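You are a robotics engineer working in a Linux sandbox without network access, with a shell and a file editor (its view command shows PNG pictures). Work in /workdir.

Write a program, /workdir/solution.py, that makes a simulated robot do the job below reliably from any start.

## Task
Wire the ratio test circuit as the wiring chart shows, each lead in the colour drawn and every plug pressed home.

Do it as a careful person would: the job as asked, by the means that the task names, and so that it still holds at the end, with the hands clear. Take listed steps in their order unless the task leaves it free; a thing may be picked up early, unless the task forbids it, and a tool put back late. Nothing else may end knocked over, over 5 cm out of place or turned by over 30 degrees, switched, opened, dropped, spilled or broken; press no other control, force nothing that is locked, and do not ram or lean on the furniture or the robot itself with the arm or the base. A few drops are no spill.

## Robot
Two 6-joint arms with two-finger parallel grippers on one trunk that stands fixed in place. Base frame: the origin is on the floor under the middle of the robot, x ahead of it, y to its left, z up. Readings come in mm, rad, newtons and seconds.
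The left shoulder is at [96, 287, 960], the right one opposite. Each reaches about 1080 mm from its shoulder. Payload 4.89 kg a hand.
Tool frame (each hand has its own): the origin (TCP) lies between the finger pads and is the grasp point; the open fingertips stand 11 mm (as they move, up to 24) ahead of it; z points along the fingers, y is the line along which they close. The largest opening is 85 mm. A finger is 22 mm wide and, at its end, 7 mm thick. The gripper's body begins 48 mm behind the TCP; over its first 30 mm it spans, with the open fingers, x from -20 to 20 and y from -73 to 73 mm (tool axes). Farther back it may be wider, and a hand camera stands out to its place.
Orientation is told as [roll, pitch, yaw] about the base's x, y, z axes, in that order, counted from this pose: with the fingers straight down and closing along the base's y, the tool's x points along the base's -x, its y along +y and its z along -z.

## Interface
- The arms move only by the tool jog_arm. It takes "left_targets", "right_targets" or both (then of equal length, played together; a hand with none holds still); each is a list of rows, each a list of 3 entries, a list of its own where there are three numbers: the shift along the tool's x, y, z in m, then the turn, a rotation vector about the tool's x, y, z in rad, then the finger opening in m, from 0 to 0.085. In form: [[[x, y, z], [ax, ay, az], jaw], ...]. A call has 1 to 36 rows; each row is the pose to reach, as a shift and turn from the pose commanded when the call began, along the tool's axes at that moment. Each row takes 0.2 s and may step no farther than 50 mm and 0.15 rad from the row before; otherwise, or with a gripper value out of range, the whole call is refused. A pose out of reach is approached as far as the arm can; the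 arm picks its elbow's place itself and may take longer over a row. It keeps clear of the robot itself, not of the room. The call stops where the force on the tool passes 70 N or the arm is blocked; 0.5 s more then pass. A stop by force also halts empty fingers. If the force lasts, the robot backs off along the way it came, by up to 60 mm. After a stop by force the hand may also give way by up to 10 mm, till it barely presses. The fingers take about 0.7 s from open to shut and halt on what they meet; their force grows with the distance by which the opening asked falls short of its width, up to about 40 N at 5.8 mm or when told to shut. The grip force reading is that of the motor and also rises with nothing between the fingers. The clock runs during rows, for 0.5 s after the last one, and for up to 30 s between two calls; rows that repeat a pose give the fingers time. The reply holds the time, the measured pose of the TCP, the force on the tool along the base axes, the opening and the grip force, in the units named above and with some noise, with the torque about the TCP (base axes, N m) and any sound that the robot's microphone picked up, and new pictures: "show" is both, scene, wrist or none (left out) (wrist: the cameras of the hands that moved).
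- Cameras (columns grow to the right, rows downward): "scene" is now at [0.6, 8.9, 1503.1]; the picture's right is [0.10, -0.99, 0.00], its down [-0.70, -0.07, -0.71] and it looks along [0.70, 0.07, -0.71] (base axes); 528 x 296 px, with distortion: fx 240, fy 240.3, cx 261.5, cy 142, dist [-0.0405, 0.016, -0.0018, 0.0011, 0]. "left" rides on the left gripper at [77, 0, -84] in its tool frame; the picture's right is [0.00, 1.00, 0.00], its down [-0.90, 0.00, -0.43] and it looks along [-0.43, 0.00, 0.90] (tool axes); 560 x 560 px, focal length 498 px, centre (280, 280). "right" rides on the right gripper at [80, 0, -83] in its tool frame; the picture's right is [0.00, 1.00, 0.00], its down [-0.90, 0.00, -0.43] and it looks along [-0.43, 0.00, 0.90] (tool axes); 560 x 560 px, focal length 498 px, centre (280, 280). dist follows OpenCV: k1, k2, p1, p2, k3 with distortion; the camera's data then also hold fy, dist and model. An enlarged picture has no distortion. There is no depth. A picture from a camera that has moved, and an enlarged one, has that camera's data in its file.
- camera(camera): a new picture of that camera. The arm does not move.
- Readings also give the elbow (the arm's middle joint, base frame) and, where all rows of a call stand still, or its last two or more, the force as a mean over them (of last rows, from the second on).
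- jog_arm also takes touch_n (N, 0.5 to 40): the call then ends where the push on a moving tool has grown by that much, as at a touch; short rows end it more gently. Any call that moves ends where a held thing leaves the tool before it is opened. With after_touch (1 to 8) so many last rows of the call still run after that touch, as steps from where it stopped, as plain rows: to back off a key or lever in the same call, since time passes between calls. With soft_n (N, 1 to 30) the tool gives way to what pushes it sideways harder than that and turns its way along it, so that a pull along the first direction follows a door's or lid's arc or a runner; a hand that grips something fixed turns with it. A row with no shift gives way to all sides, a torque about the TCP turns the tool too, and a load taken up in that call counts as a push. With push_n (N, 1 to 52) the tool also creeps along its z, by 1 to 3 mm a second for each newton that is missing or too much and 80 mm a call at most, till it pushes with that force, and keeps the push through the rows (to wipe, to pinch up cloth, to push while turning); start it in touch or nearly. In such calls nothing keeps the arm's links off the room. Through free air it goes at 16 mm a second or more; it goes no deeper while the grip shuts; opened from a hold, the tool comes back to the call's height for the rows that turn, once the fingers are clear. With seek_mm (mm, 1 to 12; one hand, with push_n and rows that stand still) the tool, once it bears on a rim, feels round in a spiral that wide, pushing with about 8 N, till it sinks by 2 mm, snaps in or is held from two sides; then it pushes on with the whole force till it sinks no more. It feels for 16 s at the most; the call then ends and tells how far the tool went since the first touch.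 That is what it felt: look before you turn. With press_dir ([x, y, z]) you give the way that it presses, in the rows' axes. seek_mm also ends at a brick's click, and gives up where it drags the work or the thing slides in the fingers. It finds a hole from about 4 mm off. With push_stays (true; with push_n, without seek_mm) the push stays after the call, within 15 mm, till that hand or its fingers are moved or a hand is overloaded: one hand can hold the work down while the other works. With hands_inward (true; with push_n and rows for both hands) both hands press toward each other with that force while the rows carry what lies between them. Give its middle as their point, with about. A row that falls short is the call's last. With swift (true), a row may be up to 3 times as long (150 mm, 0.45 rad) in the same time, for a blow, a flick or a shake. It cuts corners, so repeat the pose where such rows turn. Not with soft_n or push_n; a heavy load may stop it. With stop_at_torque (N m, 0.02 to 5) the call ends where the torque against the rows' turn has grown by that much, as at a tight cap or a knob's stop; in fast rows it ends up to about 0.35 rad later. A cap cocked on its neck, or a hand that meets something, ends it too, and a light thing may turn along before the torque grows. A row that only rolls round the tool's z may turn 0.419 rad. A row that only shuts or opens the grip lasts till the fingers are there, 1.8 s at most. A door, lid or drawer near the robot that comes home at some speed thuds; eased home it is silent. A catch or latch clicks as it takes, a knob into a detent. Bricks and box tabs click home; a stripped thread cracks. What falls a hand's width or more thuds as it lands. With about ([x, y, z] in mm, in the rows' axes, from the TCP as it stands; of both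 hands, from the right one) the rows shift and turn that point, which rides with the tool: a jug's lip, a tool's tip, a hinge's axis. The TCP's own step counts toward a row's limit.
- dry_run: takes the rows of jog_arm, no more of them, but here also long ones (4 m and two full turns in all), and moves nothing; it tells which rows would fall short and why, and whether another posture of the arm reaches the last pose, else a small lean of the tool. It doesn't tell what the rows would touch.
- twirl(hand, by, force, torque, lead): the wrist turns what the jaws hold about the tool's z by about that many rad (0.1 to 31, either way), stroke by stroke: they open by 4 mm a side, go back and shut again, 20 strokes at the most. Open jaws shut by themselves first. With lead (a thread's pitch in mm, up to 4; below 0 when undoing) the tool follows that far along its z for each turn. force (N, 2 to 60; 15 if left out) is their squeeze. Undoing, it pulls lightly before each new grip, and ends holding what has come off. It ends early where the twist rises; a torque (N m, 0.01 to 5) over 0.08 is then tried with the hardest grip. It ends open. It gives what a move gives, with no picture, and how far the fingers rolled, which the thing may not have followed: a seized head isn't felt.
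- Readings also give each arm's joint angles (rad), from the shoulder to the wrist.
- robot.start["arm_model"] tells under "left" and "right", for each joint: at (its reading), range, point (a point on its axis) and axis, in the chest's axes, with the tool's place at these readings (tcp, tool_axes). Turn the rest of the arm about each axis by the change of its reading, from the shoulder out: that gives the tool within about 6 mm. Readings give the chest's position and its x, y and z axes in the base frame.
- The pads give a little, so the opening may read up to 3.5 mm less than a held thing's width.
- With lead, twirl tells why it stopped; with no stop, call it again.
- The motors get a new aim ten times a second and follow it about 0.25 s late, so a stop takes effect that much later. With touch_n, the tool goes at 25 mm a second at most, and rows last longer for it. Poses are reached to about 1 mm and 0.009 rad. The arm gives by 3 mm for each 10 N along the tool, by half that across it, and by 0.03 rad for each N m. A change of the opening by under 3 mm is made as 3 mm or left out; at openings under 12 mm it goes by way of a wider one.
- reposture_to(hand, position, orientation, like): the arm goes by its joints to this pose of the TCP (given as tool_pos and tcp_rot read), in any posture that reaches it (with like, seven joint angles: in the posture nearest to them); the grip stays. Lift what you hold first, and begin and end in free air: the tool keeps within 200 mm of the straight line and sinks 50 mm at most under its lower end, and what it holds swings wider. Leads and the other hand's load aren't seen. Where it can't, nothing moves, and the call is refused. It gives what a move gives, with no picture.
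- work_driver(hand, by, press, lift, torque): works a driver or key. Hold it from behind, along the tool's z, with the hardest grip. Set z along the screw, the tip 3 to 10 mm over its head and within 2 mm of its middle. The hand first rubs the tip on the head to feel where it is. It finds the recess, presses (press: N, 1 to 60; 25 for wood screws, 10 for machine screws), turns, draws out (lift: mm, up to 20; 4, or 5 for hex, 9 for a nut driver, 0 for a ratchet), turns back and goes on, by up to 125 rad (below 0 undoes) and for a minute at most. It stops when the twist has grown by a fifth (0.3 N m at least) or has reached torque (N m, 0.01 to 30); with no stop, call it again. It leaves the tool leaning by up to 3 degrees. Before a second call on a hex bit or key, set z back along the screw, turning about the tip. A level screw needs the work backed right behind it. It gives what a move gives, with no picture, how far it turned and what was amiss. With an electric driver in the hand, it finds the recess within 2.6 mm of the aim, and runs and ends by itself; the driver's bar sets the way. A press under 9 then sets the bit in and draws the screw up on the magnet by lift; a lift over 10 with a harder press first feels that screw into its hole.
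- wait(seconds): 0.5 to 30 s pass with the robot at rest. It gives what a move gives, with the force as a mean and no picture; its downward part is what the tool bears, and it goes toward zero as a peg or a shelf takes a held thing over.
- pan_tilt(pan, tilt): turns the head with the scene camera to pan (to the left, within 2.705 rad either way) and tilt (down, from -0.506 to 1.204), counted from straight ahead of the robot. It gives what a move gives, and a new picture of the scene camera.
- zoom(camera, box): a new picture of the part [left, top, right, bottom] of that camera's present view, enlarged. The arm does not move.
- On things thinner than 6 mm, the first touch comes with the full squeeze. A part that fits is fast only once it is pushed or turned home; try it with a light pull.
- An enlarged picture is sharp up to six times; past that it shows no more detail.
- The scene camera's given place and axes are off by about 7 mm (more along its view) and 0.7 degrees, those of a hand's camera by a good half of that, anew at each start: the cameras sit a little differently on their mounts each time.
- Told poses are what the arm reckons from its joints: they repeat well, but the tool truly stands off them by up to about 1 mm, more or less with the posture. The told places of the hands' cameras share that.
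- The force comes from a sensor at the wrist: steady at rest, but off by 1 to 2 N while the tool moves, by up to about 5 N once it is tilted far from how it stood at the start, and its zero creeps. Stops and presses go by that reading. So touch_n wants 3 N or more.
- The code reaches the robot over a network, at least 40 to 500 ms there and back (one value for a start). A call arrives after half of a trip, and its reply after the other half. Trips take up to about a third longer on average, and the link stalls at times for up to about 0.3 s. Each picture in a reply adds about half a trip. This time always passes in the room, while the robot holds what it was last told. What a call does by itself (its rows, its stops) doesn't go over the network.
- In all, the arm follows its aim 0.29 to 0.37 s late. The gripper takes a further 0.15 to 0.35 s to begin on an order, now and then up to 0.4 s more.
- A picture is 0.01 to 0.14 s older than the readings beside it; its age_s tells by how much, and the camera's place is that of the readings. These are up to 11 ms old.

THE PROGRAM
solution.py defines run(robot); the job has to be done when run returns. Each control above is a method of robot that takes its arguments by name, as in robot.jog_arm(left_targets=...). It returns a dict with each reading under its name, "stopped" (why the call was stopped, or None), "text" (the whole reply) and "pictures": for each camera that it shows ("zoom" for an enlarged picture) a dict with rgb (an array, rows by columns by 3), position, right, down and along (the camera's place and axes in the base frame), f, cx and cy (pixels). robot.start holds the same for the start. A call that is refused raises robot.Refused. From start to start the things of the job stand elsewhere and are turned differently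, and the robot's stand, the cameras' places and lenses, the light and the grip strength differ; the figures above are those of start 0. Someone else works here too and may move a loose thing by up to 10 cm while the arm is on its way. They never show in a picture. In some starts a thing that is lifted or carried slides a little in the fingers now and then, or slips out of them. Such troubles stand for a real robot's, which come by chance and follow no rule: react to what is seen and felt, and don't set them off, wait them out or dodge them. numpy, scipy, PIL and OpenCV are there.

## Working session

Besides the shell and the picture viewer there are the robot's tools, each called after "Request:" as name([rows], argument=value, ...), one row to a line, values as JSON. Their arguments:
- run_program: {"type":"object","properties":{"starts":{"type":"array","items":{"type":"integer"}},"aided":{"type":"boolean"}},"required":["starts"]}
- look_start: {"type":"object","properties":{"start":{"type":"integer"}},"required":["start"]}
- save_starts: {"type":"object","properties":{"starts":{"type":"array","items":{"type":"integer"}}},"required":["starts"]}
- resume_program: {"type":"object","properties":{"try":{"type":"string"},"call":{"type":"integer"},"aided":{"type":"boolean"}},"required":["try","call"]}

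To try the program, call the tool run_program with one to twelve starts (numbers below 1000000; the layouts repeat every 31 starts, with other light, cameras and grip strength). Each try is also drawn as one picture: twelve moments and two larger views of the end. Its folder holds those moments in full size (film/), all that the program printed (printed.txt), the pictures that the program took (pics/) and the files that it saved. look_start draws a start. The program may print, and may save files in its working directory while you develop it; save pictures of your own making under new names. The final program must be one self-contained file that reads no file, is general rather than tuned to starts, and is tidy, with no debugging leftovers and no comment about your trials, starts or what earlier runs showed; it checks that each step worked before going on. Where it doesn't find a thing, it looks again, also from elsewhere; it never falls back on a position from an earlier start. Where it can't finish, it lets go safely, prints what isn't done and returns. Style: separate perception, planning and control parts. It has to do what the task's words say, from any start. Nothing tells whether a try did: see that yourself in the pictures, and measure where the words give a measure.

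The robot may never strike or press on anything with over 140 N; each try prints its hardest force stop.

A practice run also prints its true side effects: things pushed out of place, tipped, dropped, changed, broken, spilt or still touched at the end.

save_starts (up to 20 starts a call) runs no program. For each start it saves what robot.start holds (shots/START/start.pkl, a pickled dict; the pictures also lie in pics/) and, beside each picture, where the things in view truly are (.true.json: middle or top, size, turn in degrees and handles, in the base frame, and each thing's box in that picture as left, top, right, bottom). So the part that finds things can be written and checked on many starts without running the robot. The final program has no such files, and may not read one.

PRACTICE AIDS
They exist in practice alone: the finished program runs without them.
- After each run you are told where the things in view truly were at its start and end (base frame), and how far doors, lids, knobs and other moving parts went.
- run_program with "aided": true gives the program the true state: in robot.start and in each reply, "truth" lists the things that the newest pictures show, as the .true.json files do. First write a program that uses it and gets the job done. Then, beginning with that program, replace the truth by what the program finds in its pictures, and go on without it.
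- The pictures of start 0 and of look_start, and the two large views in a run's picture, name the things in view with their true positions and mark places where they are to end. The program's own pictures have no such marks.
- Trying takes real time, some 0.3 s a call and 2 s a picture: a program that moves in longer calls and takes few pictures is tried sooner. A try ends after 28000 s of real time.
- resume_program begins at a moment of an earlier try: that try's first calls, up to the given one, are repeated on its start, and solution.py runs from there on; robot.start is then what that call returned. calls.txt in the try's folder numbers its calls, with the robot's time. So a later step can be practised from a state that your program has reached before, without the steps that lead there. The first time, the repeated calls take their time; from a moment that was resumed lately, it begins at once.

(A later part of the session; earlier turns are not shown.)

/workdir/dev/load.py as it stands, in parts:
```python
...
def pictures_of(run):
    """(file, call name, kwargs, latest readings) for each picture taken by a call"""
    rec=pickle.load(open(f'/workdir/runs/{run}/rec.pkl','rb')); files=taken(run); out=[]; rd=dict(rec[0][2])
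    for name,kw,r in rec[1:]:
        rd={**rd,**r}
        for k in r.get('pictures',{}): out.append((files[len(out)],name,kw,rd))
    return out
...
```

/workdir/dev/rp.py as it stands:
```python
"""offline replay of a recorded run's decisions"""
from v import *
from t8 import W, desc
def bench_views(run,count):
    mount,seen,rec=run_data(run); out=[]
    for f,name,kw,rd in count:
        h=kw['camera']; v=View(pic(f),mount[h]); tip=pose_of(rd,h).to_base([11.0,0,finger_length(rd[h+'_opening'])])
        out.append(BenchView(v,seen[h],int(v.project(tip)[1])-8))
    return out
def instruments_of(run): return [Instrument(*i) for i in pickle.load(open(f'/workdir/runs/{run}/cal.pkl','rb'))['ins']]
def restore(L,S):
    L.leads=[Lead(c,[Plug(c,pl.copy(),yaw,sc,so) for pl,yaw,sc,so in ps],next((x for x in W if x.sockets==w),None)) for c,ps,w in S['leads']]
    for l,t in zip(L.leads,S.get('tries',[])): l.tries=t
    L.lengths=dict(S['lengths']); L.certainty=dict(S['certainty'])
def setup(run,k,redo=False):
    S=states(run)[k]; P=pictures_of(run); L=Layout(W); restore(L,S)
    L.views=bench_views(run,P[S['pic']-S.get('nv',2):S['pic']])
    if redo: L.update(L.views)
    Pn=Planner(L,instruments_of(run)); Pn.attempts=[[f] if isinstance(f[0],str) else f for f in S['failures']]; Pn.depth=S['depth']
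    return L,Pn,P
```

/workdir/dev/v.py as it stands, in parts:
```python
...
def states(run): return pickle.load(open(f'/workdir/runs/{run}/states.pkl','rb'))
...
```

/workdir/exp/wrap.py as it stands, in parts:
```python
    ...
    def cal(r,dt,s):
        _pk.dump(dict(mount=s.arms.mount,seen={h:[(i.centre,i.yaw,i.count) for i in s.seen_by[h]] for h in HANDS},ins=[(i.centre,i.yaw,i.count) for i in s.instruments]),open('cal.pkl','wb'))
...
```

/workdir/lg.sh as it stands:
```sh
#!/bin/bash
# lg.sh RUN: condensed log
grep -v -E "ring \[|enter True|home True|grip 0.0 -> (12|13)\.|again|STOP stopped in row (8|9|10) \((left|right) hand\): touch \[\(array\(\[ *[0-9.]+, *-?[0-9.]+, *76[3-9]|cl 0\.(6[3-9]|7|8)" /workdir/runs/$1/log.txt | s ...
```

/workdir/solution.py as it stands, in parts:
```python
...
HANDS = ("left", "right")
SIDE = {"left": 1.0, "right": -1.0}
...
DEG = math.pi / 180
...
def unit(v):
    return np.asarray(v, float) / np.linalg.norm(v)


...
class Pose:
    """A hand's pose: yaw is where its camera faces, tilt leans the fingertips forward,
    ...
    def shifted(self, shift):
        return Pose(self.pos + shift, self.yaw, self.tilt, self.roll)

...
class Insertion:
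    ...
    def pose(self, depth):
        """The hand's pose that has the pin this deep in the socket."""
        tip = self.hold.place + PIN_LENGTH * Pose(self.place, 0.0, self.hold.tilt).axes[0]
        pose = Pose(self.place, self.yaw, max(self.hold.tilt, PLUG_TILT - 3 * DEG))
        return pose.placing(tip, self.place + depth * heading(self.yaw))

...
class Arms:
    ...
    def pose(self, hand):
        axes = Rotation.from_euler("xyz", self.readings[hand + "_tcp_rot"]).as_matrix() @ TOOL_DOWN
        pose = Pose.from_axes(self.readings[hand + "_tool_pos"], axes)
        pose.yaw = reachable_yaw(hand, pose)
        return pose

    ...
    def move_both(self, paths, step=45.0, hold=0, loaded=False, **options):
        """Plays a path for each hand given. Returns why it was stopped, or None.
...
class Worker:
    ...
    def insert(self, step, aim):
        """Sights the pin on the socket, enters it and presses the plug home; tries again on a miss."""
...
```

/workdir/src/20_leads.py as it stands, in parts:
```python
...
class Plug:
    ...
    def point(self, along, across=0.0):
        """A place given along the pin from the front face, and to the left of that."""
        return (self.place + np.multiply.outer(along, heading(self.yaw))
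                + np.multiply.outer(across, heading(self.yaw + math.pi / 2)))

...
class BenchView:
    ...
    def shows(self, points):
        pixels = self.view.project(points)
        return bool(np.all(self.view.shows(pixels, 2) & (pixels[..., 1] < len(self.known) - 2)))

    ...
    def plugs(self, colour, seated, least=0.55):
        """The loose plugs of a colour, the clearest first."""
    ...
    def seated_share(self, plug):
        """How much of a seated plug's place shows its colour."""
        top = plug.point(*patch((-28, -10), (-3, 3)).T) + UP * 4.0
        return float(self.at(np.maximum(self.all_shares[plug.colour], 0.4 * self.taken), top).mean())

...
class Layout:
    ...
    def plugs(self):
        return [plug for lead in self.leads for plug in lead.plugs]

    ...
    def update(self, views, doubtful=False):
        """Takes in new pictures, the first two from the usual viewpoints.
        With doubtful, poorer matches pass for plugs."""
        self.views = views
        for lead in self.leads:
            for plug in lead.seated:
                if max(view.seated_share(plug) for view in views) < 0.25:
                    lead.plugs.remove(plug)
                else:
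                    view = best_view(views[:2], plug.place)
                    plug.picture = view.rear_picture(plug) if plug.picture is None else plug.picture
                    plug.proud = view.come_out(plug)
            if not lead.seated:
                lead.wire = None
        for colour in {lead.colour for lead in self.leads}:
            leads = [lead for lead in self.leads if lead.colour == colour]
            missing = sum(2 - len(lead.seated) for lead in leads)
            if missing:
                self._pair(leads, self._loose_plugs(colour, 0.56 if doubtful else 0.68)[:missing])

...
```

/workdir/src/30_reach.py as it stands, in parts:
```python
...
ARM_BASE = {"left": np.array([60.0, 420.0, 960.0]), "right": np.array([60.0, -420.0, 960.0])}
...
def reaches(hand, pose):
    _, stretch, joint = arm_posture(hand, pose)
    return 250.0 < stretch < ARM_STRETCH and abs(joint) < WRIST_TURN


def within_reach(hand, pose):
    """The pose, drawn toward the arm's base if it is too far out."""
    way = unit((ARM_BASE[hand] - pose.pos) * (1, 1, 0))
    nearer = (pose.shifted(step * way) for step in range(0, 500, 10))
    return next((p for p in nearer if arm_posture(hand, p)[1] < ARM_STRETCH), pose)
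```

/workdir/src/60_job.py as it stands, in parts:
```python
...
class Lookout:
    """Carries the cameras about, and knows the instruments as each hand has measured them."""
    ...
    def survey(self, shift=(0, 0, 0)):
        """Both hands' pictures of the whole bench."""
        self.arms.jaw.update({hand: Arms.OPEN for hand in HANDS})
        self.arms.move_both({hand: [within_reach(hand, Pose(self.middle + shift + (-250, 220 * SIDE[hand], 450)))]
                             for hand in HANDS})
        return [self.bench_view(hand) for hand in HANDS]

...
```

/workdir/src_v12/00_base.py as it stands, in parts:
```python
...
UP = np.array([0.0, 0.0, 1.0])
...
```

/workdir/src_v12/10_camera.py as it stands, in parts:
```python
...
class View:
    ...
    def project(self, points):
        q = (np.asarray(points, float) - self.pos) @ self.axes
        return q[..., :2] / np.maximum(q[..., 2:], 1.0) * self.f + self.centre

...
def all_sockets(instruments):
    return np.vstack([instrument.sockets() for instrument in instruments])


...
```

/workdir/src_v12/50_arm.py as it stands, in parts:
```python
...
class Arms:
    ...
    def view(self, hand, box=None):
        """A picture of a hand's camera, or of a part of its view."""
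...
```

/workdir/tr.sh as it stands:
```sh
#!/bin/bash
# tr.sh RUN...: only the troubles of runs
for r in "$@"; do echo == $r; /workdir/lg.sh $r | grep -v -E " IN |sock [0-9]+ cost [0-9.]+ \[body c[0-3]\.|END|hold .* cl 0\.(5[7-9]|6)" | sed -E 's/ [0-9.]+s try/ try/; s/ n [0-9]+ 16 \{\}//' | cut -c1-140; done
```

```bash
cd /workdir/dev; cat top.py v.py; python3 - <<'E'
import pickle
c=pickle.load(open('/workdir/runs/016_start45/cal.pkl','rb'))
import numpy as np
np.set_printoptions(precision=3,suppress=True)
for k,v in c.items(): print(k,v)
c=pickle.load(open('/workdir/runs/016_start14/cal.pkl','rb'))
for k,v in c.items(): print(k,v)
E
python3 v.py 016_start45 -c 2 -z 1 p41 p42 p47 p48
```

```text
"""top.py cols RUN steps...: bench seen from above (robot at the bottom), 1 px = 1.5 mm"""
from rp import *
def top(run,k,res=1.5):
    S=states(run); P=pictures_of(run)
    if k<0: views=bench_views(run,[p for p in P if p[1]=='camera'][-2:])
    else: views=bench_views(run,P[S[k]['pic']-S[k].get('nv',2):][:2])
    X,Y=np.meshgrid(np.arange(900,540,-res),np.arange(560,-560,-res),indexing='ij')
    pts=np.dstack([X,Y,0*X+745]); ims=[]
    for v in views:
        px=v.view.project(pts).astype(np.float32)
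        ims.append(cv2.remap(v.view.rgb,px[...,0],px[...,1],cv2.INTER_LINEAR))
    mid=np.mean([v.view.pos[1] for v in views])
    im=np.where((Y>mid)[...,None],ims[0],ims[1]).astype(np.uint8).copy()
    to=lambda p:(int((560-p[1])/res),int((900-p[0])/res))
    for n,s in enumerate(all_sockets(instruments_of(run))): cv2.putText(im,str(n),(to(s)[0]-5,12),0,0.4,(255,0,255),1)
    if k>=0 and S[k]['step']:
        st=S[k]['step']; cv2.circle(im,to(st['place']),9,(255,0,255),1)
        end=st['place']+st['shift'] if st['shift'] is not None else all_sockets(instruments_of(run))[st['socket']]
        cv2.line(im,to(st['place']),to(end),(255,0,255),1)
    cv2.putText(im,f'{run} s{k}',(3,im.shape[0]-4),0,0.45,(255,0,255),1)
    return im
if __name__=='__main__':
    ims=[]
    for a in sys.argv[2:]:
        if '_start' in a: run=a
        else: ims.append(top(run,int(a)))
    save('v.png',tile(ims,int(sys.argv[1])))
"""v.py RUN [-c cols] [-z zoom] items: pN = picture N (1-based count), sN = survey of step N with overlay"""
from load import *
def states(run): return pickle.load(open(f'/workdir/runs/{run}/states.pkl','rb'))
def survey_image(run,k,z=1.0):
    S=states(run)[k]; mount,seen,rec=run_data(run); F=taken(run); ims=[]
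    for h,f in zip(HANDS,F[S['pic']-S.get('nv',2):S['pic']]):
        v=View(pic(f),mount[h]); im=cv2.resize(v.rgb,None,fx=z,fy=z,interpolation=cv2.INTER_CUBIC)
        for n,(c,ps,w) in enumerate(S['leads']):
            for pl,yaw,sc,so in ps:
                p=Plug(c,pl,yaw,sc,so)
                if so is None:
                    q=np.round(v.project(p.point(22.0))*z).astype(int)
                    cv2.putText(im,str(n),(q[0]-4,q[1]+4),0,0.42,(200,0,200),1,cv2.LINE_AA)
                    cv2.circle(im,tuple(np.round(v.project(p.middle)*z).astype(int)),2,(255,255,255),-1)
        st=S['step']
        if st:
            P=Pose(*st['pose']); o=st['opening']/2
            for s in (1,-1):
                c=P.to_base([[x,s*y,24] for x,y in ((-11,o),(11,o),(11,o+7),(-11,o+7))])
                cv2.polylines(im,[np.round(v.project(c)*z*16).astype(np.int32)],True,(255,0,255),1,cv2.LINE_AA,4)
            if st['shift'] is not None:
                a,b=np.round(v.project(np.array([st['place'],st['place']+st['shift']]))*z).astype(int)
                cv2.arrowedLine(im,tuple(a),tuple(b),(255,0,255),1,cv2.LINE_AA,0,0.1)
        im=im[int(40*z):int(370*z)][::-1,::-1] if False else im[int(40*z):int(370*z)]
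        ims.append(im.copy())
    cv2.putText(ims[1],f's{k}',(3,14),0,0.5,(255,0,255),1)
    return ims[::-1]
if __name__=='__main__':
    a=sys.argv[1:]; cols=2; z=1.0; ims=[]; run=None
    while a:
        x=a.pop(0)
        if x=='-c': cols=int(a.pop(0))
        elif x=='-z': z=float(a.pop(0))
        elif '_start' in x: run=x
        elif x[0]=='s': ims+=survey_image(run,int(x[1:]),z)
        else:
            f=taken(run)[int(x[1:])-1]; im=pic(f)['rgb']
            if 'zoom' in f: im=cv2.resize(im,(560,560*im.shape[0]//im.shape[1]),interpolation=cv2.INTER_AREA)
            else: im=im[:400]
            im=cv2.resize(im,None,fx=z,fy=z,interpolation=cv2.INTER_CUBIC if z>1 else cv2.INTER_AREA).copy(); cv2.putText(im,run[4:]+' '+x,(3,14),0,0.5,(255,0,255),1); ims.append(im)
    save('v.png',tile(ims,cols))
mount {'left': array([ 0.251, -3.09 , -3.796, -0.004, -0.002,  0.   ]), 'right': array([-3.715,  3.495, -2.84 ,  0.001, -0.003,  0.003])}
seen {'left': [(array([866.094, 660.239, 781.677]), np.float64(-0.0006471080886582549), 4), (array([865.977, 409.969, 781.553]), np.float64(-0.0008150681885426233), 6), (array([865.899, 159.571, 781.529]), np.float64(0.0002731646743538918), 4), (array([865.748, -10.643, 781.73 ]), np.float64(-0.0004504437363216312), 2)], 'right': [(array([866.094, 660.239, 781.677]), np.float64(-0.0006471080886582549), 4), (array([865.977, 409.969, 781.553]), np.float64(-0.0008150681885426233), 6), (array([864.878, 160.094, 780.81 ]), np.float64(0.0005145194956602018), 4), (array([865.144,  -9.852, 780.723]), np.float64(9.328812583839517e-05), 2)]}
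ins [(array([866.094, 660.239, 781.677]), np.float64(-0.0006471080886582549), 4), (array([865.977, 409.969, 781.553]), np.float64(-0.0008150681885426233), 6), (array([864.878, 160.094, 780.81 ]), np.float64(0.0005145194956602018), 4), (array([865.144,  -9.852, 780.723]), np.float64(9.328812583839517e-05), 2)]
mount {'left': array([-3.6  , -2.046,  6.171,  0.006, -0.002,  0.013]), 'right': array([ 0.666, -0.16 , -0.926,  0.007,  0.004, -0.001])}
seen {'left': [(array([865.429, 659.134, 780.736]), np.float64(-0.0021137387873892332), 4), (array([865.16 , 409.021, 780.666]), np.float64(-0.0010906337612399965), 6), (array([864.829, 158.908, 780.51 ]), np.float64(-0.0014128422332787608), 4), (array([864.22 , -11.039, 780.897]), np.float64(-0.004744311974195266), 2)], 'right': [(array([865.429, 659.134, 780.736]), np.float64(-0.0021137387873892332), 4), (array([865.16 , 409.021, 780.666]), np.float64(-0.0010906337612399965), 6), (array([865.26 , 160.549, 781.109]), np.float64(0.00020585729798875413), 4), (array([865.09 ,  -9.266, 781.411]), np.float64(4.875751929143334e-05), 2)]}
ins [(array([865.429, 659.134, 780.736]), np.float64(-0.0021137387873892332), 4), (array([865.16 , 409.021, 780.666]), np.float64(-0.0010906337612399965), 6), (array([864.829, 158.908, 780.51 ]), np.float64(-0.0014128422332787608), 4), (array([865.09 ,  -9.266, 781.411]), np.float64(4.875751929143334e-05), 2)]
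```

View /workdir/tmp/v.png

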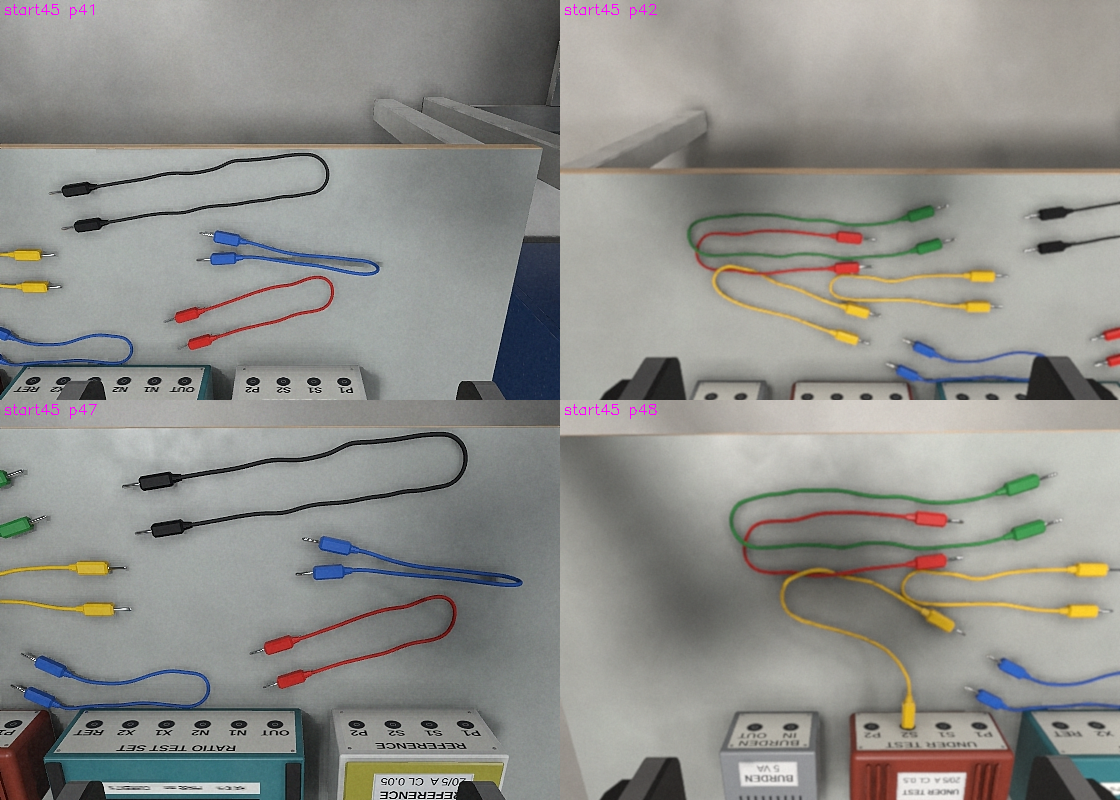

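```bash
cd /workdir/dev; cat rp.py | head -60; python3 v.py 016_start45 -c 2 -z 1 p39 p40 p45 p46
```

```text
"""offline replay of a recorded run's decisions"""
from v import *
from t8 import W, desc
def bench_views(run,count):
    mount,seen,rec=run_data(run); out=[]
    for f,name,kw,rd in count:
        h=kw['camera']; v=View(pic(f),mount[h]); tip=pose_of(rd,h).to_base([11.0,0,finger_length(rd[h+'_opening'])])
        out.append(BenchView(v,seen[h],int(v.project(tip)[1])-8))
    return out
def instruments_of(run): return [Instrument(*i) for i in pickle.load(open(f'/workdir/runs/{run}/cal.pkl','rb'))['ins']]
def restore(L,S):
    L.leads=[Lead(c,[Plug(c,pl.copy(),yaw,sc,so) for pl,yaw,sc,so in ps],next((x for x in W if x.sockets==w),None)) for c,ps,w in S['leads']]
    for l,t in zip(L.leads,S.get('tries',[])): l.tries=t
    L.lengths=dict(S['lengths']); L.certainty=dict(S['certainty'])
def setup(run,k,redo=False):
    S=states(run)[k]; P=pictures_of(run); L=Layout(W); restore(L,S)
    L.views=bench_views(run,P[S['pic']-S.get('nv',2):S['pic']])
    if redo: L.update(L.views)
    Pn=Planner(L,instruments_of(run)); Pn.attempts=[[f] if isinstance(f[0],str) else f for f in S['failures']]; Pn.depth=S['depth']
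    return L,Pn,P
```

View /workdir/tmp/v.png

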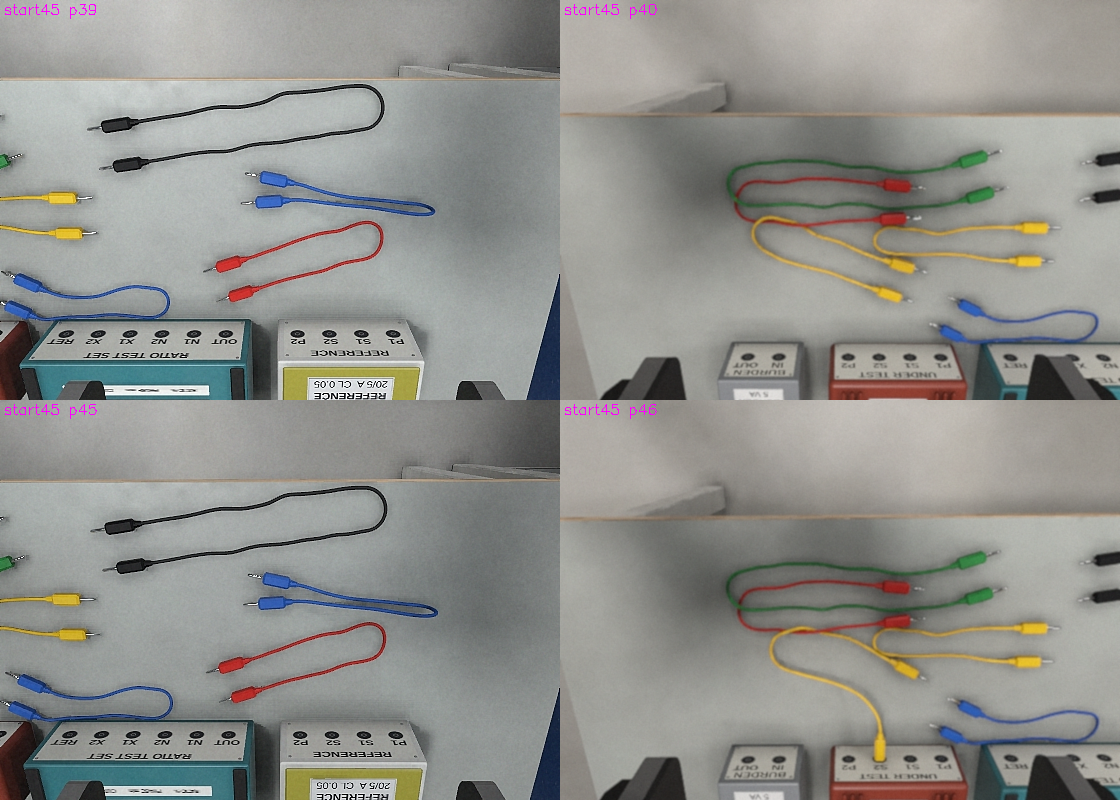

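```bash
cd /workdir/dev; cat > t23.py <<'E'
from rp import *
run='016_start45'
P=pictures_of(run); V=bench_views(run,P[44:46])
so=all_sockets(instruments_of(run))
p=Plug('yellow',so[12],0.0,1,12)
for v in V: print(len(v.known), v.view.project(p.point(np.array([-28.,-10]))+UP*4), v.seated_share(p), v.view.pos)
E
python3 t23.py; ls ../shots; cd ../runs; python3 - <<'E'
import re,glob
for f in sorted(glob.glob('0[01]*_start*/log.txt')):
    n=0; seated=0; out=[]
    for l in open(f):
        if 'seated in socket' in l: seated+=1
        m=re.search(r'STEP (\d+).* n (\d+) (\d+)',l)
        if m and int(m.group(2))!=seated: out.append((int(m.group(1)),seated,int(m.group(2)))); seated=int(m.group(2))
    if out: print(f,out[:6])
E
```

```text
363 [[-73.82 315.18]
 [-69.35 327.76]] 0.0 [ 533.08  578.06 1317.1 ]
338 [[319.33 341.93]
 [318.95 353.92]] 0.0 [ 497.24   92.27 1320.95]
0
1
10
11
2
3
4
5
6
7
8
9
011_start1/log.txt [(0, 0, 9)]
013_start11/log.txt [(0, 0, 11)]
015_start16/log.txt [(0, 0, 15)]
016_start45/log.txt [(1, 1, 0), (25, 8, 7), (29, 9, 8), (52, 9, 8), (55, 9, 8), (58, 10, 9)]
```

```bash
cd /workdir; ./tr.sh 016_start14 016_start16 016_start31 016_start44 016_start47
```

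```text
== 016_start14
[155 p56] STEP 4 blue@[704. 565.] left shift [ 28. -28.] tw 0 cost 11.8 [body c2.8 x-9 o18 t0 r-10 y-82 z27] try 0
[207 p67] STEP 7 blue@[810. 258.] left shift [-24. -6.] tw 0 cost 11.9 [body c2.7 x-9 o18 t0 r10 y-118 z28] try 0
[336 p94] STEP 14 red@[648. 156.] left sock 13 cost 4.9 [body c4.6 x-18 o24 t10 y86 z31] try 0
[356 p98] STEP 15 red@[692. 170.] left sock 9 cost 4.8 [body c4.8 x-18 o24 t10 y111 z31] try 0
== 016_start16
[125 p48] STEP 3 red@[833. 248.] left shift [-70. 0.] tw 0 cost 17.4 [rake c3.8 x-70 arc30 o0 t30 y0 z26] try 0
[181 p61] STEP 6 blue@[669. 150.] left shift [92. 92.] tw 0 cost 20.7 [cord c3.0 x-159 arc120 o12 t4 y78 z25] try 0
[188 p62] grip 0.0 -> 3.1
[263 p78] >> yellow plug: it sits badly in the fingers
== 016_start31
[103 p42] STEP 2 red@[813. 342.] left shift [-22. -13.] tw 0 cost 14.4 [cord c1.6 x-69 arc30 o16 t4 y-63 z24] try 0
[110 p43] grip 0.0 -> 3.0
[138 p49] STEP 4 red@[829. 355.] left shift [-40. 0.] tw 0 cost 14.1 [rake c1.7 x-42 o0 t14 y0 z25] try 0
[200 p62] hold [-12.8 1.1 25.4] tilt 29.3 cl 0.50 exp [-17.7 -0. 23.6]
[200 p62] >> blue plug: it can't be made out between the fingers
[214 p65] grip 0.0 -> 18.1
[217 p66] hold [-17.5 -0.1 20.5] tilt 18.3 cl 0.53 exp [-17.7 0. 23.6]
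[217 p66] >> blue plug: it can't be made out between the fingers
[225 p68] STEP 9 blue@[765. 188.] left sock 1 cost 4.7 [body c4.1 x-18 o24 t10 y-64 z29] try 2
[231 p69] grip 0.0 -> 17.0
[234 p70] hold [-15.2 -0.2 22.5] tilt 24.9 cl 0.50 exp [-17.7 -0. 26.8]
[234 p70] >> blue plug: it can't be made out between the fingers
[248 p73] grip 0.0 -> 16.3
[249 p73] >> blue plug: the fingers shut to 16.3 mm
[253 p75] STEP 11 blue@[767. 203.] left sock 1 cost 10.0 [body c8.0 x-18 o24 t10 y-52 z26] try 4
[262 p77] >> blue plug: it sits badly in the fingers
[426 p111] STEP 20 red@[699. -52.] right shift [111. -30.] tw 0 cost 18.7 [cord c0.7 x-196 arc180 o16 t4 y-6 z25] try 0
[433 p112] grip 0.0 -> 3.3
[441 p114] STEP 21 red@[697. -69.] left sock 9 cost 8.9 [body c8.9 x-24 o24 t10 y100 z30] try 1
== 016_start44
[84 p38] STEP 1 red@[829. 274.] left shift [-55. 0.] tw 0 cost 15.1 [rake c2.1 x-60 arc20 o0 t22 y0 z27] try 0
[89 p39] STOP row 9 (left hand): touch [(([845. , 318.3, 766.6]), ([0.2, 1.2, 2.6]), 0.0)]
[97 p41] STEP 2 red@[768. 281.] left sock 4 cost 6.7 [body c6.7 x-24 o20 t10 y-100 z30] try 1 n 1 16 {'red': 67}
[99 p42] >> red plug: there is no room for the fingers
[102 p44] STEP 3 red@[768. 280.] left sock 4 cost 14.7 [body c14.7 x-24 o20 t10 y-100 z30] try 2
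[104 p45] >> red plug: there is no room for the fingers
[107 p47] STEP 4 red@[768. 280.] left shift [ 0. 70.] tw 0 cost 15.2 [cord c1.7 x-99 arc60 o16 t4 y67 z25] try 3
[114 p48] grip 0.0 -> 3.2
[218 p70] STEP 10 yellow@[ 776. -143.] right sock 14 cost 5.8 [body c4.3 x-18 o24 t10 y114 z30] try 0
[286 p84] >> red plug: it sits badly in the fingers
[289 p84] STOP row 5 (left hand): touch [(([707.8, -92.9, 772.1]), ([0.4, 1.2, 1.2]), 13.3)]
[290 p84] STOP row 1 (left hand): touch [(([708.1, -93. , 772.1]), ([0.3, 1.1, 1.3]), 13.3)]
[335 p94] STEP 16 green@[741. -69.] left sock 8 cost 16.7 [body c7.9 x-24 o24 t10 y82 z30 sl18] try 0
[382 p104] >> yellow plug: it sits badly in the fingers
[385 p104] STOP row 5 (left hand): touch [(([719.1, 63.2, 775.6]), ([0.5, 1.4, 3.7]), 13.3)]
[386 p104] STOP row 2 (left hand): touch [(([719.1, 63.2, 775.6]), ([0.9, 2. , 2.7]), 13.3)]
== 016_start47
[94 p40] hold [-15.7 1.3 25.9] tilt 10.2 cl 0.55 exp [-17.7 0. 27.2]
[123 p46] STEP 3 red@[833. 248.] left shift [-70. 0.] tw 0 cost 17.4 [rake c3.9 x-70 arc30 o0 t30 y0 z25] try 0
[128 p47] STOP row 9 (left hand): touch [(([838.9, 301. , 765.4]), ([0.1, 1.7, 0.8]), 0.0)]
[175 p57] STEP 6 blue@[668. 152.] left shift [ 18. -18.] tw 0 cost 20.9 [end c10.2 x-45 o22 t0 y-93 z27] try 0
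[181 p58] grip 0.0 -> 3.1
[208 p64] STEP 8 blue@[777. 88.] left sock 6 cost 6.5 [body c4.9 x-18 o24 t10 y-97 z29] try 0
[374 p98] >> green plug: it sits badly in the fingers
```

```bash
cd /workdir/runs; grep -B2 -H "sits badly" 01[0-6]*/log.txt | grep -E "hold|grip" | grep -v start45 | sed -E 's/log.txt.//; s/ +/ /g' | cut -c1-150; python3 - <<'E'
import re,glob,numpy as np
for f in sorted(glob.glob('01[0-6]*_start*/log.txt')):
    H=[[float(x) for x in re.findall(r'-?\d+\.?\d*',l.split('hold')[1])][:5] for l in open(f) if '   hold' in l]
    if H:
        H=np.array(H); print(f[:12],len(H),np.median(H,0).round(1),H.std(0).round(1))
E
```

```text
010_start1/[368 t838 p96] grip 0.0 -> 13.2
010_start1/[371 t854 p97] hold [-18.7 -0.5 24.8] tilt 28.4 cl 0.65 exp [-17.7 0. 23.6]
010_start6/[52 t103 p23] grip 0.0 -> 13.2
010_start6/[55 t116 p24] hold [-14.1 0.2 22.7] tilt 10.0 cl 0.77 exp [-15.3 0. 23.2]
011_start1/[81 t1101 p19] grip 0.0 -> 12.8
011_start1/[84 t1116 p20] hold [-16.9 -0.3 22.2] tilt -8.9 cl 0.63 exp [-17.7 0. 23.6]
014_start18/[125 t286 p38] grip 0.0 -> 12.8
014_start18/[128 t298 p39] hold [-18.2 0.4 22.4] tilt -2.6 cl 0.67 exp [-17.7 -0. 25.5]
016_start16/[260 t589 p77] grip 0.0 -> 13.2
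016_start16/[263 t599 p78] hold [-14.6 1.1 22.5] tilt 10.4 cl 0.75 exp [-17.7 0. 23.6]
016_start31/[259 t630 p76] grip 0.0 -> 12.9
016_start31/[262 t646 p77] hold [-17.1 -0.9 22.7] tilt 29.4 cl 0.63 exp [-17.7 -0. 23.6]
016_start44/[283 t731 p83] grip 0.0 -> 13.3
016_start44/[286 t745 p84] hold [-16.9 -0.2 23.3] tilt 1.3 cl 0.77 exp [-17.7 0. 23.6]
016_start44/[379 t1021 p103] grip 0.0 -> 13.3
016_start44/[382 t1033 p104] hold [-16.8 0.3 21.6] tilt -8.4 cl 0.59 exp [-17.7 -0. 23.6]
016_start47/[371 t910 p97] grip 0.0 -> 12.8
016_start47/[374 t932 p98] hold [-13.8 0.7 22.2] tilt 9.9 cl 0.70 exp [-16.2 0. 23.5]
010_start1/l 11 [-18.2  -0.4  23.6  10.3   0.7] [0.7 0.4 0.6 5.3 0. ]
010_start2/l 16 [-17.9  -0.8  23.8   9.8   0.7] [1.2 0.5 1.4 0.8 0. ]
010_start4/l 16 [-18.1  -1.   23.4  10.2   0.7] [1.2 0.4 0.9 0.2 0. ]
010_start5/l 17 [-18.1   0.4  24.   10.3   0.7] [1.3 0.4 2.  4.8 0.1]
010_start6/l 18 [-17.1   0.   23.5  10.    0.7] [1.1 0.2 1.2 3.8 0. ]
010_start7/l 16 [-17.7  -0.2  24.    9.9   0.7] [2.5 0.3 1.8 1.8 0.1]
011_start1/l 17 [-17.2  -0.3  23.3  10.    0.7] [1.4 0.3 0.8 4.7 0. ]
012_start10/ 16 [-17.2   0.5  23.6  10.    0.7] [0.7 0.5 1.3 2.1 0.1]
012_start11/ 16 [-17.4   0.   23.7  10.1   0.7] [1.7 0.3 1.5 0.6 0. ]
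012_start32/ 16 [-18.4   0.6  23.   10.2   0.7] [1.6 0.3 1.5 0.6 0. ]
012_start33/ 17 [-17.3   0.6  23.7  10.    0.7] [1.  0.4 1.2 0.6 0.1]
012_start8/l 16 [-17.7   0.2  23.8  10.    0.7] [2.5 0.2 1.4 0.7 0. ]
012_start9/l 16 [-18.3   1.2  24.2   9.9   0.7] [1.7 0.3 1.8 1.2 0.1]
013_start11/ 5 [-17.1   0.3  23.5  10.    0.7] [0.5 0.3 0.1 0.3 0. ]
014_start12/ 16 [-18.   -0.2  23.4  10.2   0.7] [1.3 0.3 1.1 0.6 0. ]
014_start13/ 16 [-17.2   0.   23.   10.2   0.7] [0.7 0.2 1.4 1.  0. ]
014_start15/ 16 [-18.3   0.1  23.6  10.    0.7] [0.7 0.3 1.3 1.2 0. ]
014_start16/ 15 [-17.1   0.7  22.7  10.4   0.7] [2.1 0.2 1.5 0.2 0. ]
014_start17/ 17 [-17.4   0.3  23.6  10.1   0.7] [1.6 0.8 4.5 3.7 0.1]
014_start18/ 18 [-18.    0.2  23.2  10.    0.7] [1.4 0.3 1.5 3.2 0.1]
014_start19/ 16 [-17.4   0.8  24.   10.1   0.7] [1.2 0.4 1.3 0.3 0. ]
015_start16/ 1 [-17.8   0.6  23.5  22.2   0.7] [0. 0. 0. 0. 0.]
016_start14/ 16 [-17.8   0.   23.4  10.1   0.7] [0.7 0.4 1.5 1.2 0. ]
016_start16/ 17 [-17.    1.1  23.3  10.2   0.7] [1.5 0.2 1.4 0.2 0. ]
016_start31/ 20 [-17.2  -0.2  23.2  10.1   0.7] [2.2 0.6 1.3 6.7 0.1]
016_start44/ 18 [-17.4  -0.4  23.    9.8   0.7] [1.8 0.3 1.5 4.5 0. ]
016_start45/ 21 [-17.6   0.4  23.6  10.    0.7] [1.5 0.2 2.6 2.5 0. ]
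016_start47/ 17 [-16.9   0.5  23.4  10.2   0.7] [1.2 0.3 1.3 1.5 0.1]
```

```bash
cd /workdir/dev; cat > t24.py <<'E'
from rp import *
import glob,os
for d in sorted(glob.glob('/workdir/runs/01[0246]_start*')):
    run=os.path.basename(d)
    try:
        S=states(run); P=pictures_of(run); k=min(3,len(S)-1)
        V=bench_views(run,P[S[k]['pic']-S[k].get('nv',2):][:2])
    except Exception as e: print(run,e); continue
    so=all_sockets(instruments_of(run)); out=[]
    for v in V:
        s=so[np.abs(so[:,1]-v.view.pos[1]).argmin()]
        out.append((len(v.known),int(v.view.project(s+(-10,0,4))[1]),int(v.view.project(s+(0,0,-40))[1])))
    print(run,int(so[0,1]),int(so[0,0]),int(so[0,2]),out,[a-b for a,b,c in out])
E
python3 t24.py
```

```text
010_start1 419 864 779 [(353, 326, 316), (348, 325, 315)] [27, 23]
010_start2 319 865 779 [(353, 324, 313), (348, 323, 313)] [29, 25]
010_start4 469 864 779 [(337, 323, 312), (342, 324, 314)] [14, 18]
010_start5 520 864 780 [(337, 324, 314), (334, 323, 312)] [13, 11]
010_start6 419 864 779 [(333, 320, 310), (359, 327, 316)] [13, 32]
010_start7 418 865 780 [(344, 323, 312), (367, 329, 318)] [21, 38]
012_start10 521 864 779 [(348, 324, 314), (370, 326, 315)] [24, 44]
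012_start11 419 864 779 [(337, 322, 311), (352, 328, 318)] [15, 24]
012_start32 420 864 779 [(348, 327, 316), (337, 326, 315)] [21, 11]
012_start33 320 864 780 [(333, 322, 312), (347, 324, 313)] [11, 23]
012_start8 520 865 779 [(329, 323, 313), (348, 324, 314)] [6, 24]
012_start9 421 865 779 [(357, 330, 320), (351, 325, 314)] [27, 26]
014_start12 419 864 780 [(351, 324, 314), (354, 327, 316)] [27, 27]
014_start13 469 864 780 [(344, 323, 312), (360, 329, 318)] [21, 31]
014_start14 [Errno 2] No such file or directory: '/workdir/runs/014_start14/states.pkl'
014_start15 468 864 780 [(359, 329, 318), (330, 323, 313)] [30, 7]
014_start16 470 864 780 [(354, 329, 318), (341, 324, 313)] [25, 17]
014_start17 420 864 779 [(338, 324, 313), (346, 324, 313)] [14, 22]
014_start18 520 863 779 [(361, 328, 317), (356, 325, 315)] [33, 31]
014_start19 420 864 779 [(351, 323, 312), (343, 327, 317)] [28, 16]
016_start14 719 865 780 [(372, 331, 320), (356, 359, 346)] [41, -3]
016_start16 470 864 779 [(358, 329, 319), (342, 323, 312)] [29, 19]
016_start31 469 863 778 [(355, 329, 319), (330, 321, 310)] [26, 9]
016_start44 469 865 780 [(349, 325, 315), (363, 326, 316)] [24, 37]
016_start45 720 866 781 [(364, 328, 318), (337, 353, 341)] [36, -16]
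016_start47 470 864 778 [(346, 325, 315), (352, 326, 316)] [21, 26]
```

```bash
cd /workdir/dev; cat > t25.py <<'E'
from rp import *
import glob,os
from multiprocessing import Pool
def f(d):
    run=os.path.basename(d)
    try: S=states(run); P=pictures_of(run)
    except Exception as e: return run
    out={}
    for k in (len(S)//2,len(S)-1):
        V=bench_views(run,P[S[k]['pic']-S[k].get('nv',2):][:2])
        for c,ps,w in S[k]['leads']:
            for pl,yaw,sc,so in ps:
                if so is not None:
                    out[so]=min(out.get(so,(9,)),(round(max(v.seated_share(Plug(c,pl,yaw,sc,so)) for v in V),2),c,k))
    return run,sorted(out.values())[:3]
with Pool(4) as p:
    for r in p.map(f,sorted(glob.glob('/workdir/runs/01[0246]_start*'))): print(r)
E
nproc; python3 t25.py
```

```text
2
('010_start1', [(1.0, 'blue', 40), (1.0, 'blue', 40), (1.0, 'blue', 40)])
('010_start2', [(1.0, 'black', 26), (1.0, 'black', 26), (1.0, 'blue', 13)])
('010_start4', [(1.0, 'black', 15), (1.0, 'black', 15), (1.0, 'blue', 8)])
('010_start5', [(1.0, 'black', 24), (1.0, 'blue', 12), (1.0, 'blue', 12)])
('010_start6', [(1.0, 'black', 20), (1.0, 'blue', 10), (1.0, 'blue', 10)])
('010_start7', [(1.0, 'black', 20), (1.0, 'black', 20), (1.0, 'blue', 10)])
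('012_start10', [(1.0, 'black', 16), (1.0, 'black', 16), (1.0, 'blue', 8)])
('012_start11', [(1.0, 'black', 28), (1.0, 'black', 28), (1.0, 'blue', 14)])
('012_start32', [(1.0, 'black', 15), (1.0, 'black', 15), (1.0, 'blue', 8)])
('012_start33', [(1.0, 'black', 18), (1.0, 'black', 18), (1.0, 'blue', 9)])
('012_start8', [(1.0, 'black', 15), (1.0, 'blue', 8), (1.0, 'blue', 8)])
('012_start9', [(1.0, 'black', 9), (1.0, 'black', 17), (1.0, 'blue', 9)])
('014_start12', [(1.0, 'black', 16), (1.0, 'black', 16), (1.0, 'blue', 8)])
('014_start13', [(0.79, 'yellow', 21), (1.0, 'black', 21), (1.0, 'blue', 11)])
014_start14
('014_start15', [(1.0, 'black', 19), (1.0, 'black', 19), (1.0, 'blue', 10)])
('014_start16', [(1.0, 'black', 60), (1.0, 'black', 60), (1.0, 'blue', 60)])
('014_start17', [(1.0, 'black', 16), (1.0, 'black', 16), (1.0, 'blue', 8)])
('014_start18', [(1.0, 'black', 18), (1.0, 'black', 18), (1.0, 'blue', 9)])
('014_start19', [(1.0, 'black', 15), (1.0, 'black', 15), (1.0, 'blue', 8)])
('016_start14', [(0.7, 'yellow', 9), (0.74, 'green', 17), (0.74, 'yellow', 9)])
('016_start16', [(1.0, 'black', 18), (1.0, 'black', 18), (1.0, 'blue', 9)])
('016_start31', [(1.0, 'black', 23), (1.0, 'black', 23), (1.0, 'blue', 12)])
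('016_start44', [(0.91, 'yellow', 21), (1.0, 'black', 21), (1.0, 'blue', 11)])
('016_start45', [(1.0, 'black', 60), (1.0, 'blue', 60), (1.0, 'blue', 60)])
('016_start47', [(1.0, 'black', 18), (1.0, 'black', 18), (1.0, 'blue', 9)])
```

```bash
cd /workdir; cp -r src src_v13; python3 - <<'E'
import re
def sub(f,a,b):
    s=open(f).read(); assert s.count(a)==1,(f,a,s.count(a)); open(f,'w').write(s.replace(a,b))
sub('src/30_reach.py','''    """The pose, drawn toward the arm's base if it is too far out."""
    way = unit((ARM_BASE[hand] - pose.pos) * (1, 1, 0))
    nearer = (pose.shifted(step * way) for step in range(0, 500, 10))
''','''    """A pose for looking, drawn toward the arm's base if it is too far out, and leaning forward to make up for that."""
    way = unit((ARM_BASE[hand] - pose.pos) * (1, 1, 0))
    nearer = (Pose(pose.pos + step * way, pose.yaw, pose.tilt - step * way[0] / 650, pose.roll)
              for step in range(0, 500, 10))
''')
sub('src/20_leads.py','''            for plug in lead.seated:
                if max(view.seated_share(plug) for view in views) < 0.25:
                    lead.plugs.remove(plug)
                else:
''','''            for plug in lead.seated:
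                shares = [view.seated_share(plug) for view in views if view.shows(plug.middle)]
                if shares and max(shares) < 0.25:
                    lead.plugs.remove(plug)
                else:
''')
sub('src/60_job.py','''        self.arms.move_both({hand: [within_reach(hand, Pose(self.middle + shift + (-250, 220 * SIDE[hand], 450)))]
                             for hand in HANDS})
''','''        poses = {hand: Pose(self.middle + shift + (-250, 220 * SIDE[hand], 450), 0.0, 2 * DEG) for hand in HANDS}
        self.arms.move_both({hand: [within_reach(hand, pose)] for hand, pose in poses.items()})
''')
E
./build.sh exp/rec.py exp/wrap.py; cat > tmp/q.py <<'E'
import sys; sys.path.insert(0,'/workdir')
from solution import *
np.set_printoptions(precision=1,suppress=True)
for mid in (345,145,45,-55,-255,-345):
  for shift in ((0,0,0),)+Lookout.VIEWPOINTS:
    out=[]
    for hand in HANDS:
        p=Pose(np.array([865,mid,780])+shift+(-250,220*SIDE[hand],450),0,2*DEG); q=within_reach(hand,p)
        out.append(f'{(q.pos-p.pos).round()} {q.tilt/DEG:.1f} {reaches(hand,q)}')
    if mid in(345,145) or shift==(0,0,0): print(mid,shift,out)
E
python3 tmp/q.py; cat dev/fin.py
```

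```text
345 (0, 0, 0) ['[0. 0. 0.] 2.0 True', '[-29. -28.   0.] 4.5 True']
345 (-70, 60, 0) ['[0. 0. 0.] 2.0 True', '[-25. -31.   0.] 4.2 True']
345 (50, -60, -60) ['[0. 0. 0.] 2.0 True', '[0. 0. 0.] 2.0 True']
345 (-40, -110, 0) ['[0. 0. 0.] 2.0 True', '[0. 0. 0.] 2.0 True']
345 (30, 110, -60) ['[0. 0. 0.] 2.0 True', '[-53. -60.   0.] 6.7 True']
145 (0, 0, 0) ['[0. 0. 0.] 2.0 True', '[0. 0. 0.] 2.0 True']
145 (-70, 60, 0) ['[0. 0. 0.] 2.0 True', '[0. 0. 0.] 2.0 True']
145 (50, -60, -60) ['[0. 0. 0.] 2.0 True', '[0. 0. 0.] 2.0 True']
145 (-40, -110, 0) ['[0. 0. 0.] 2.0 True', '[0. 0. 0.] 2.0 True']
145 (30, 110, -60) ['[0. 0. 0.] 2.0 True', '[0. 0. 0.] 2.0 True']
45 (0, 0, 0) ['[0. 0. 0.] 2.0 True', '[0. 0. 0.] 2.0 True']
-55 (0, 0, 0) ['[0. 0. 0.] 2.0 True', '[0. 0. 0.] 2.0 True']
-255 (0, 0, 0) ['[0. 0. 0.] 2.0 True', '[0. 0. 0.] 2.0 True']
-345 (0, 0, 0) ['[-29.  28.   0.] 4.5 True', '[0. 0. 0.] 2.0 True']
"""final survey of runs, both cameras, turned upright"""
from load import *
ims=[]
for run in sys.argv[1:]:
    F=[f for f in pics(run) if 'zoom' not in f][-2:]
    for f in F:
        im=cv2.resize(pic(f)['rgb'][120:370][::-1,::-1],None,fx=1.35,fy=1.35,interpolation=cv2.INTER_CUBIC).copy(); cv2.putText(im,run,(3,im.shape[0]-6),0,0.5,(255,0,255),1); ims.append(im)
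save('v.png',tile(ims,2))
```

```bash
cd /workdir/dev; python3 fin.py 016_start14 016_start16 016_start31 016_start44
```

```text
(no output)
```

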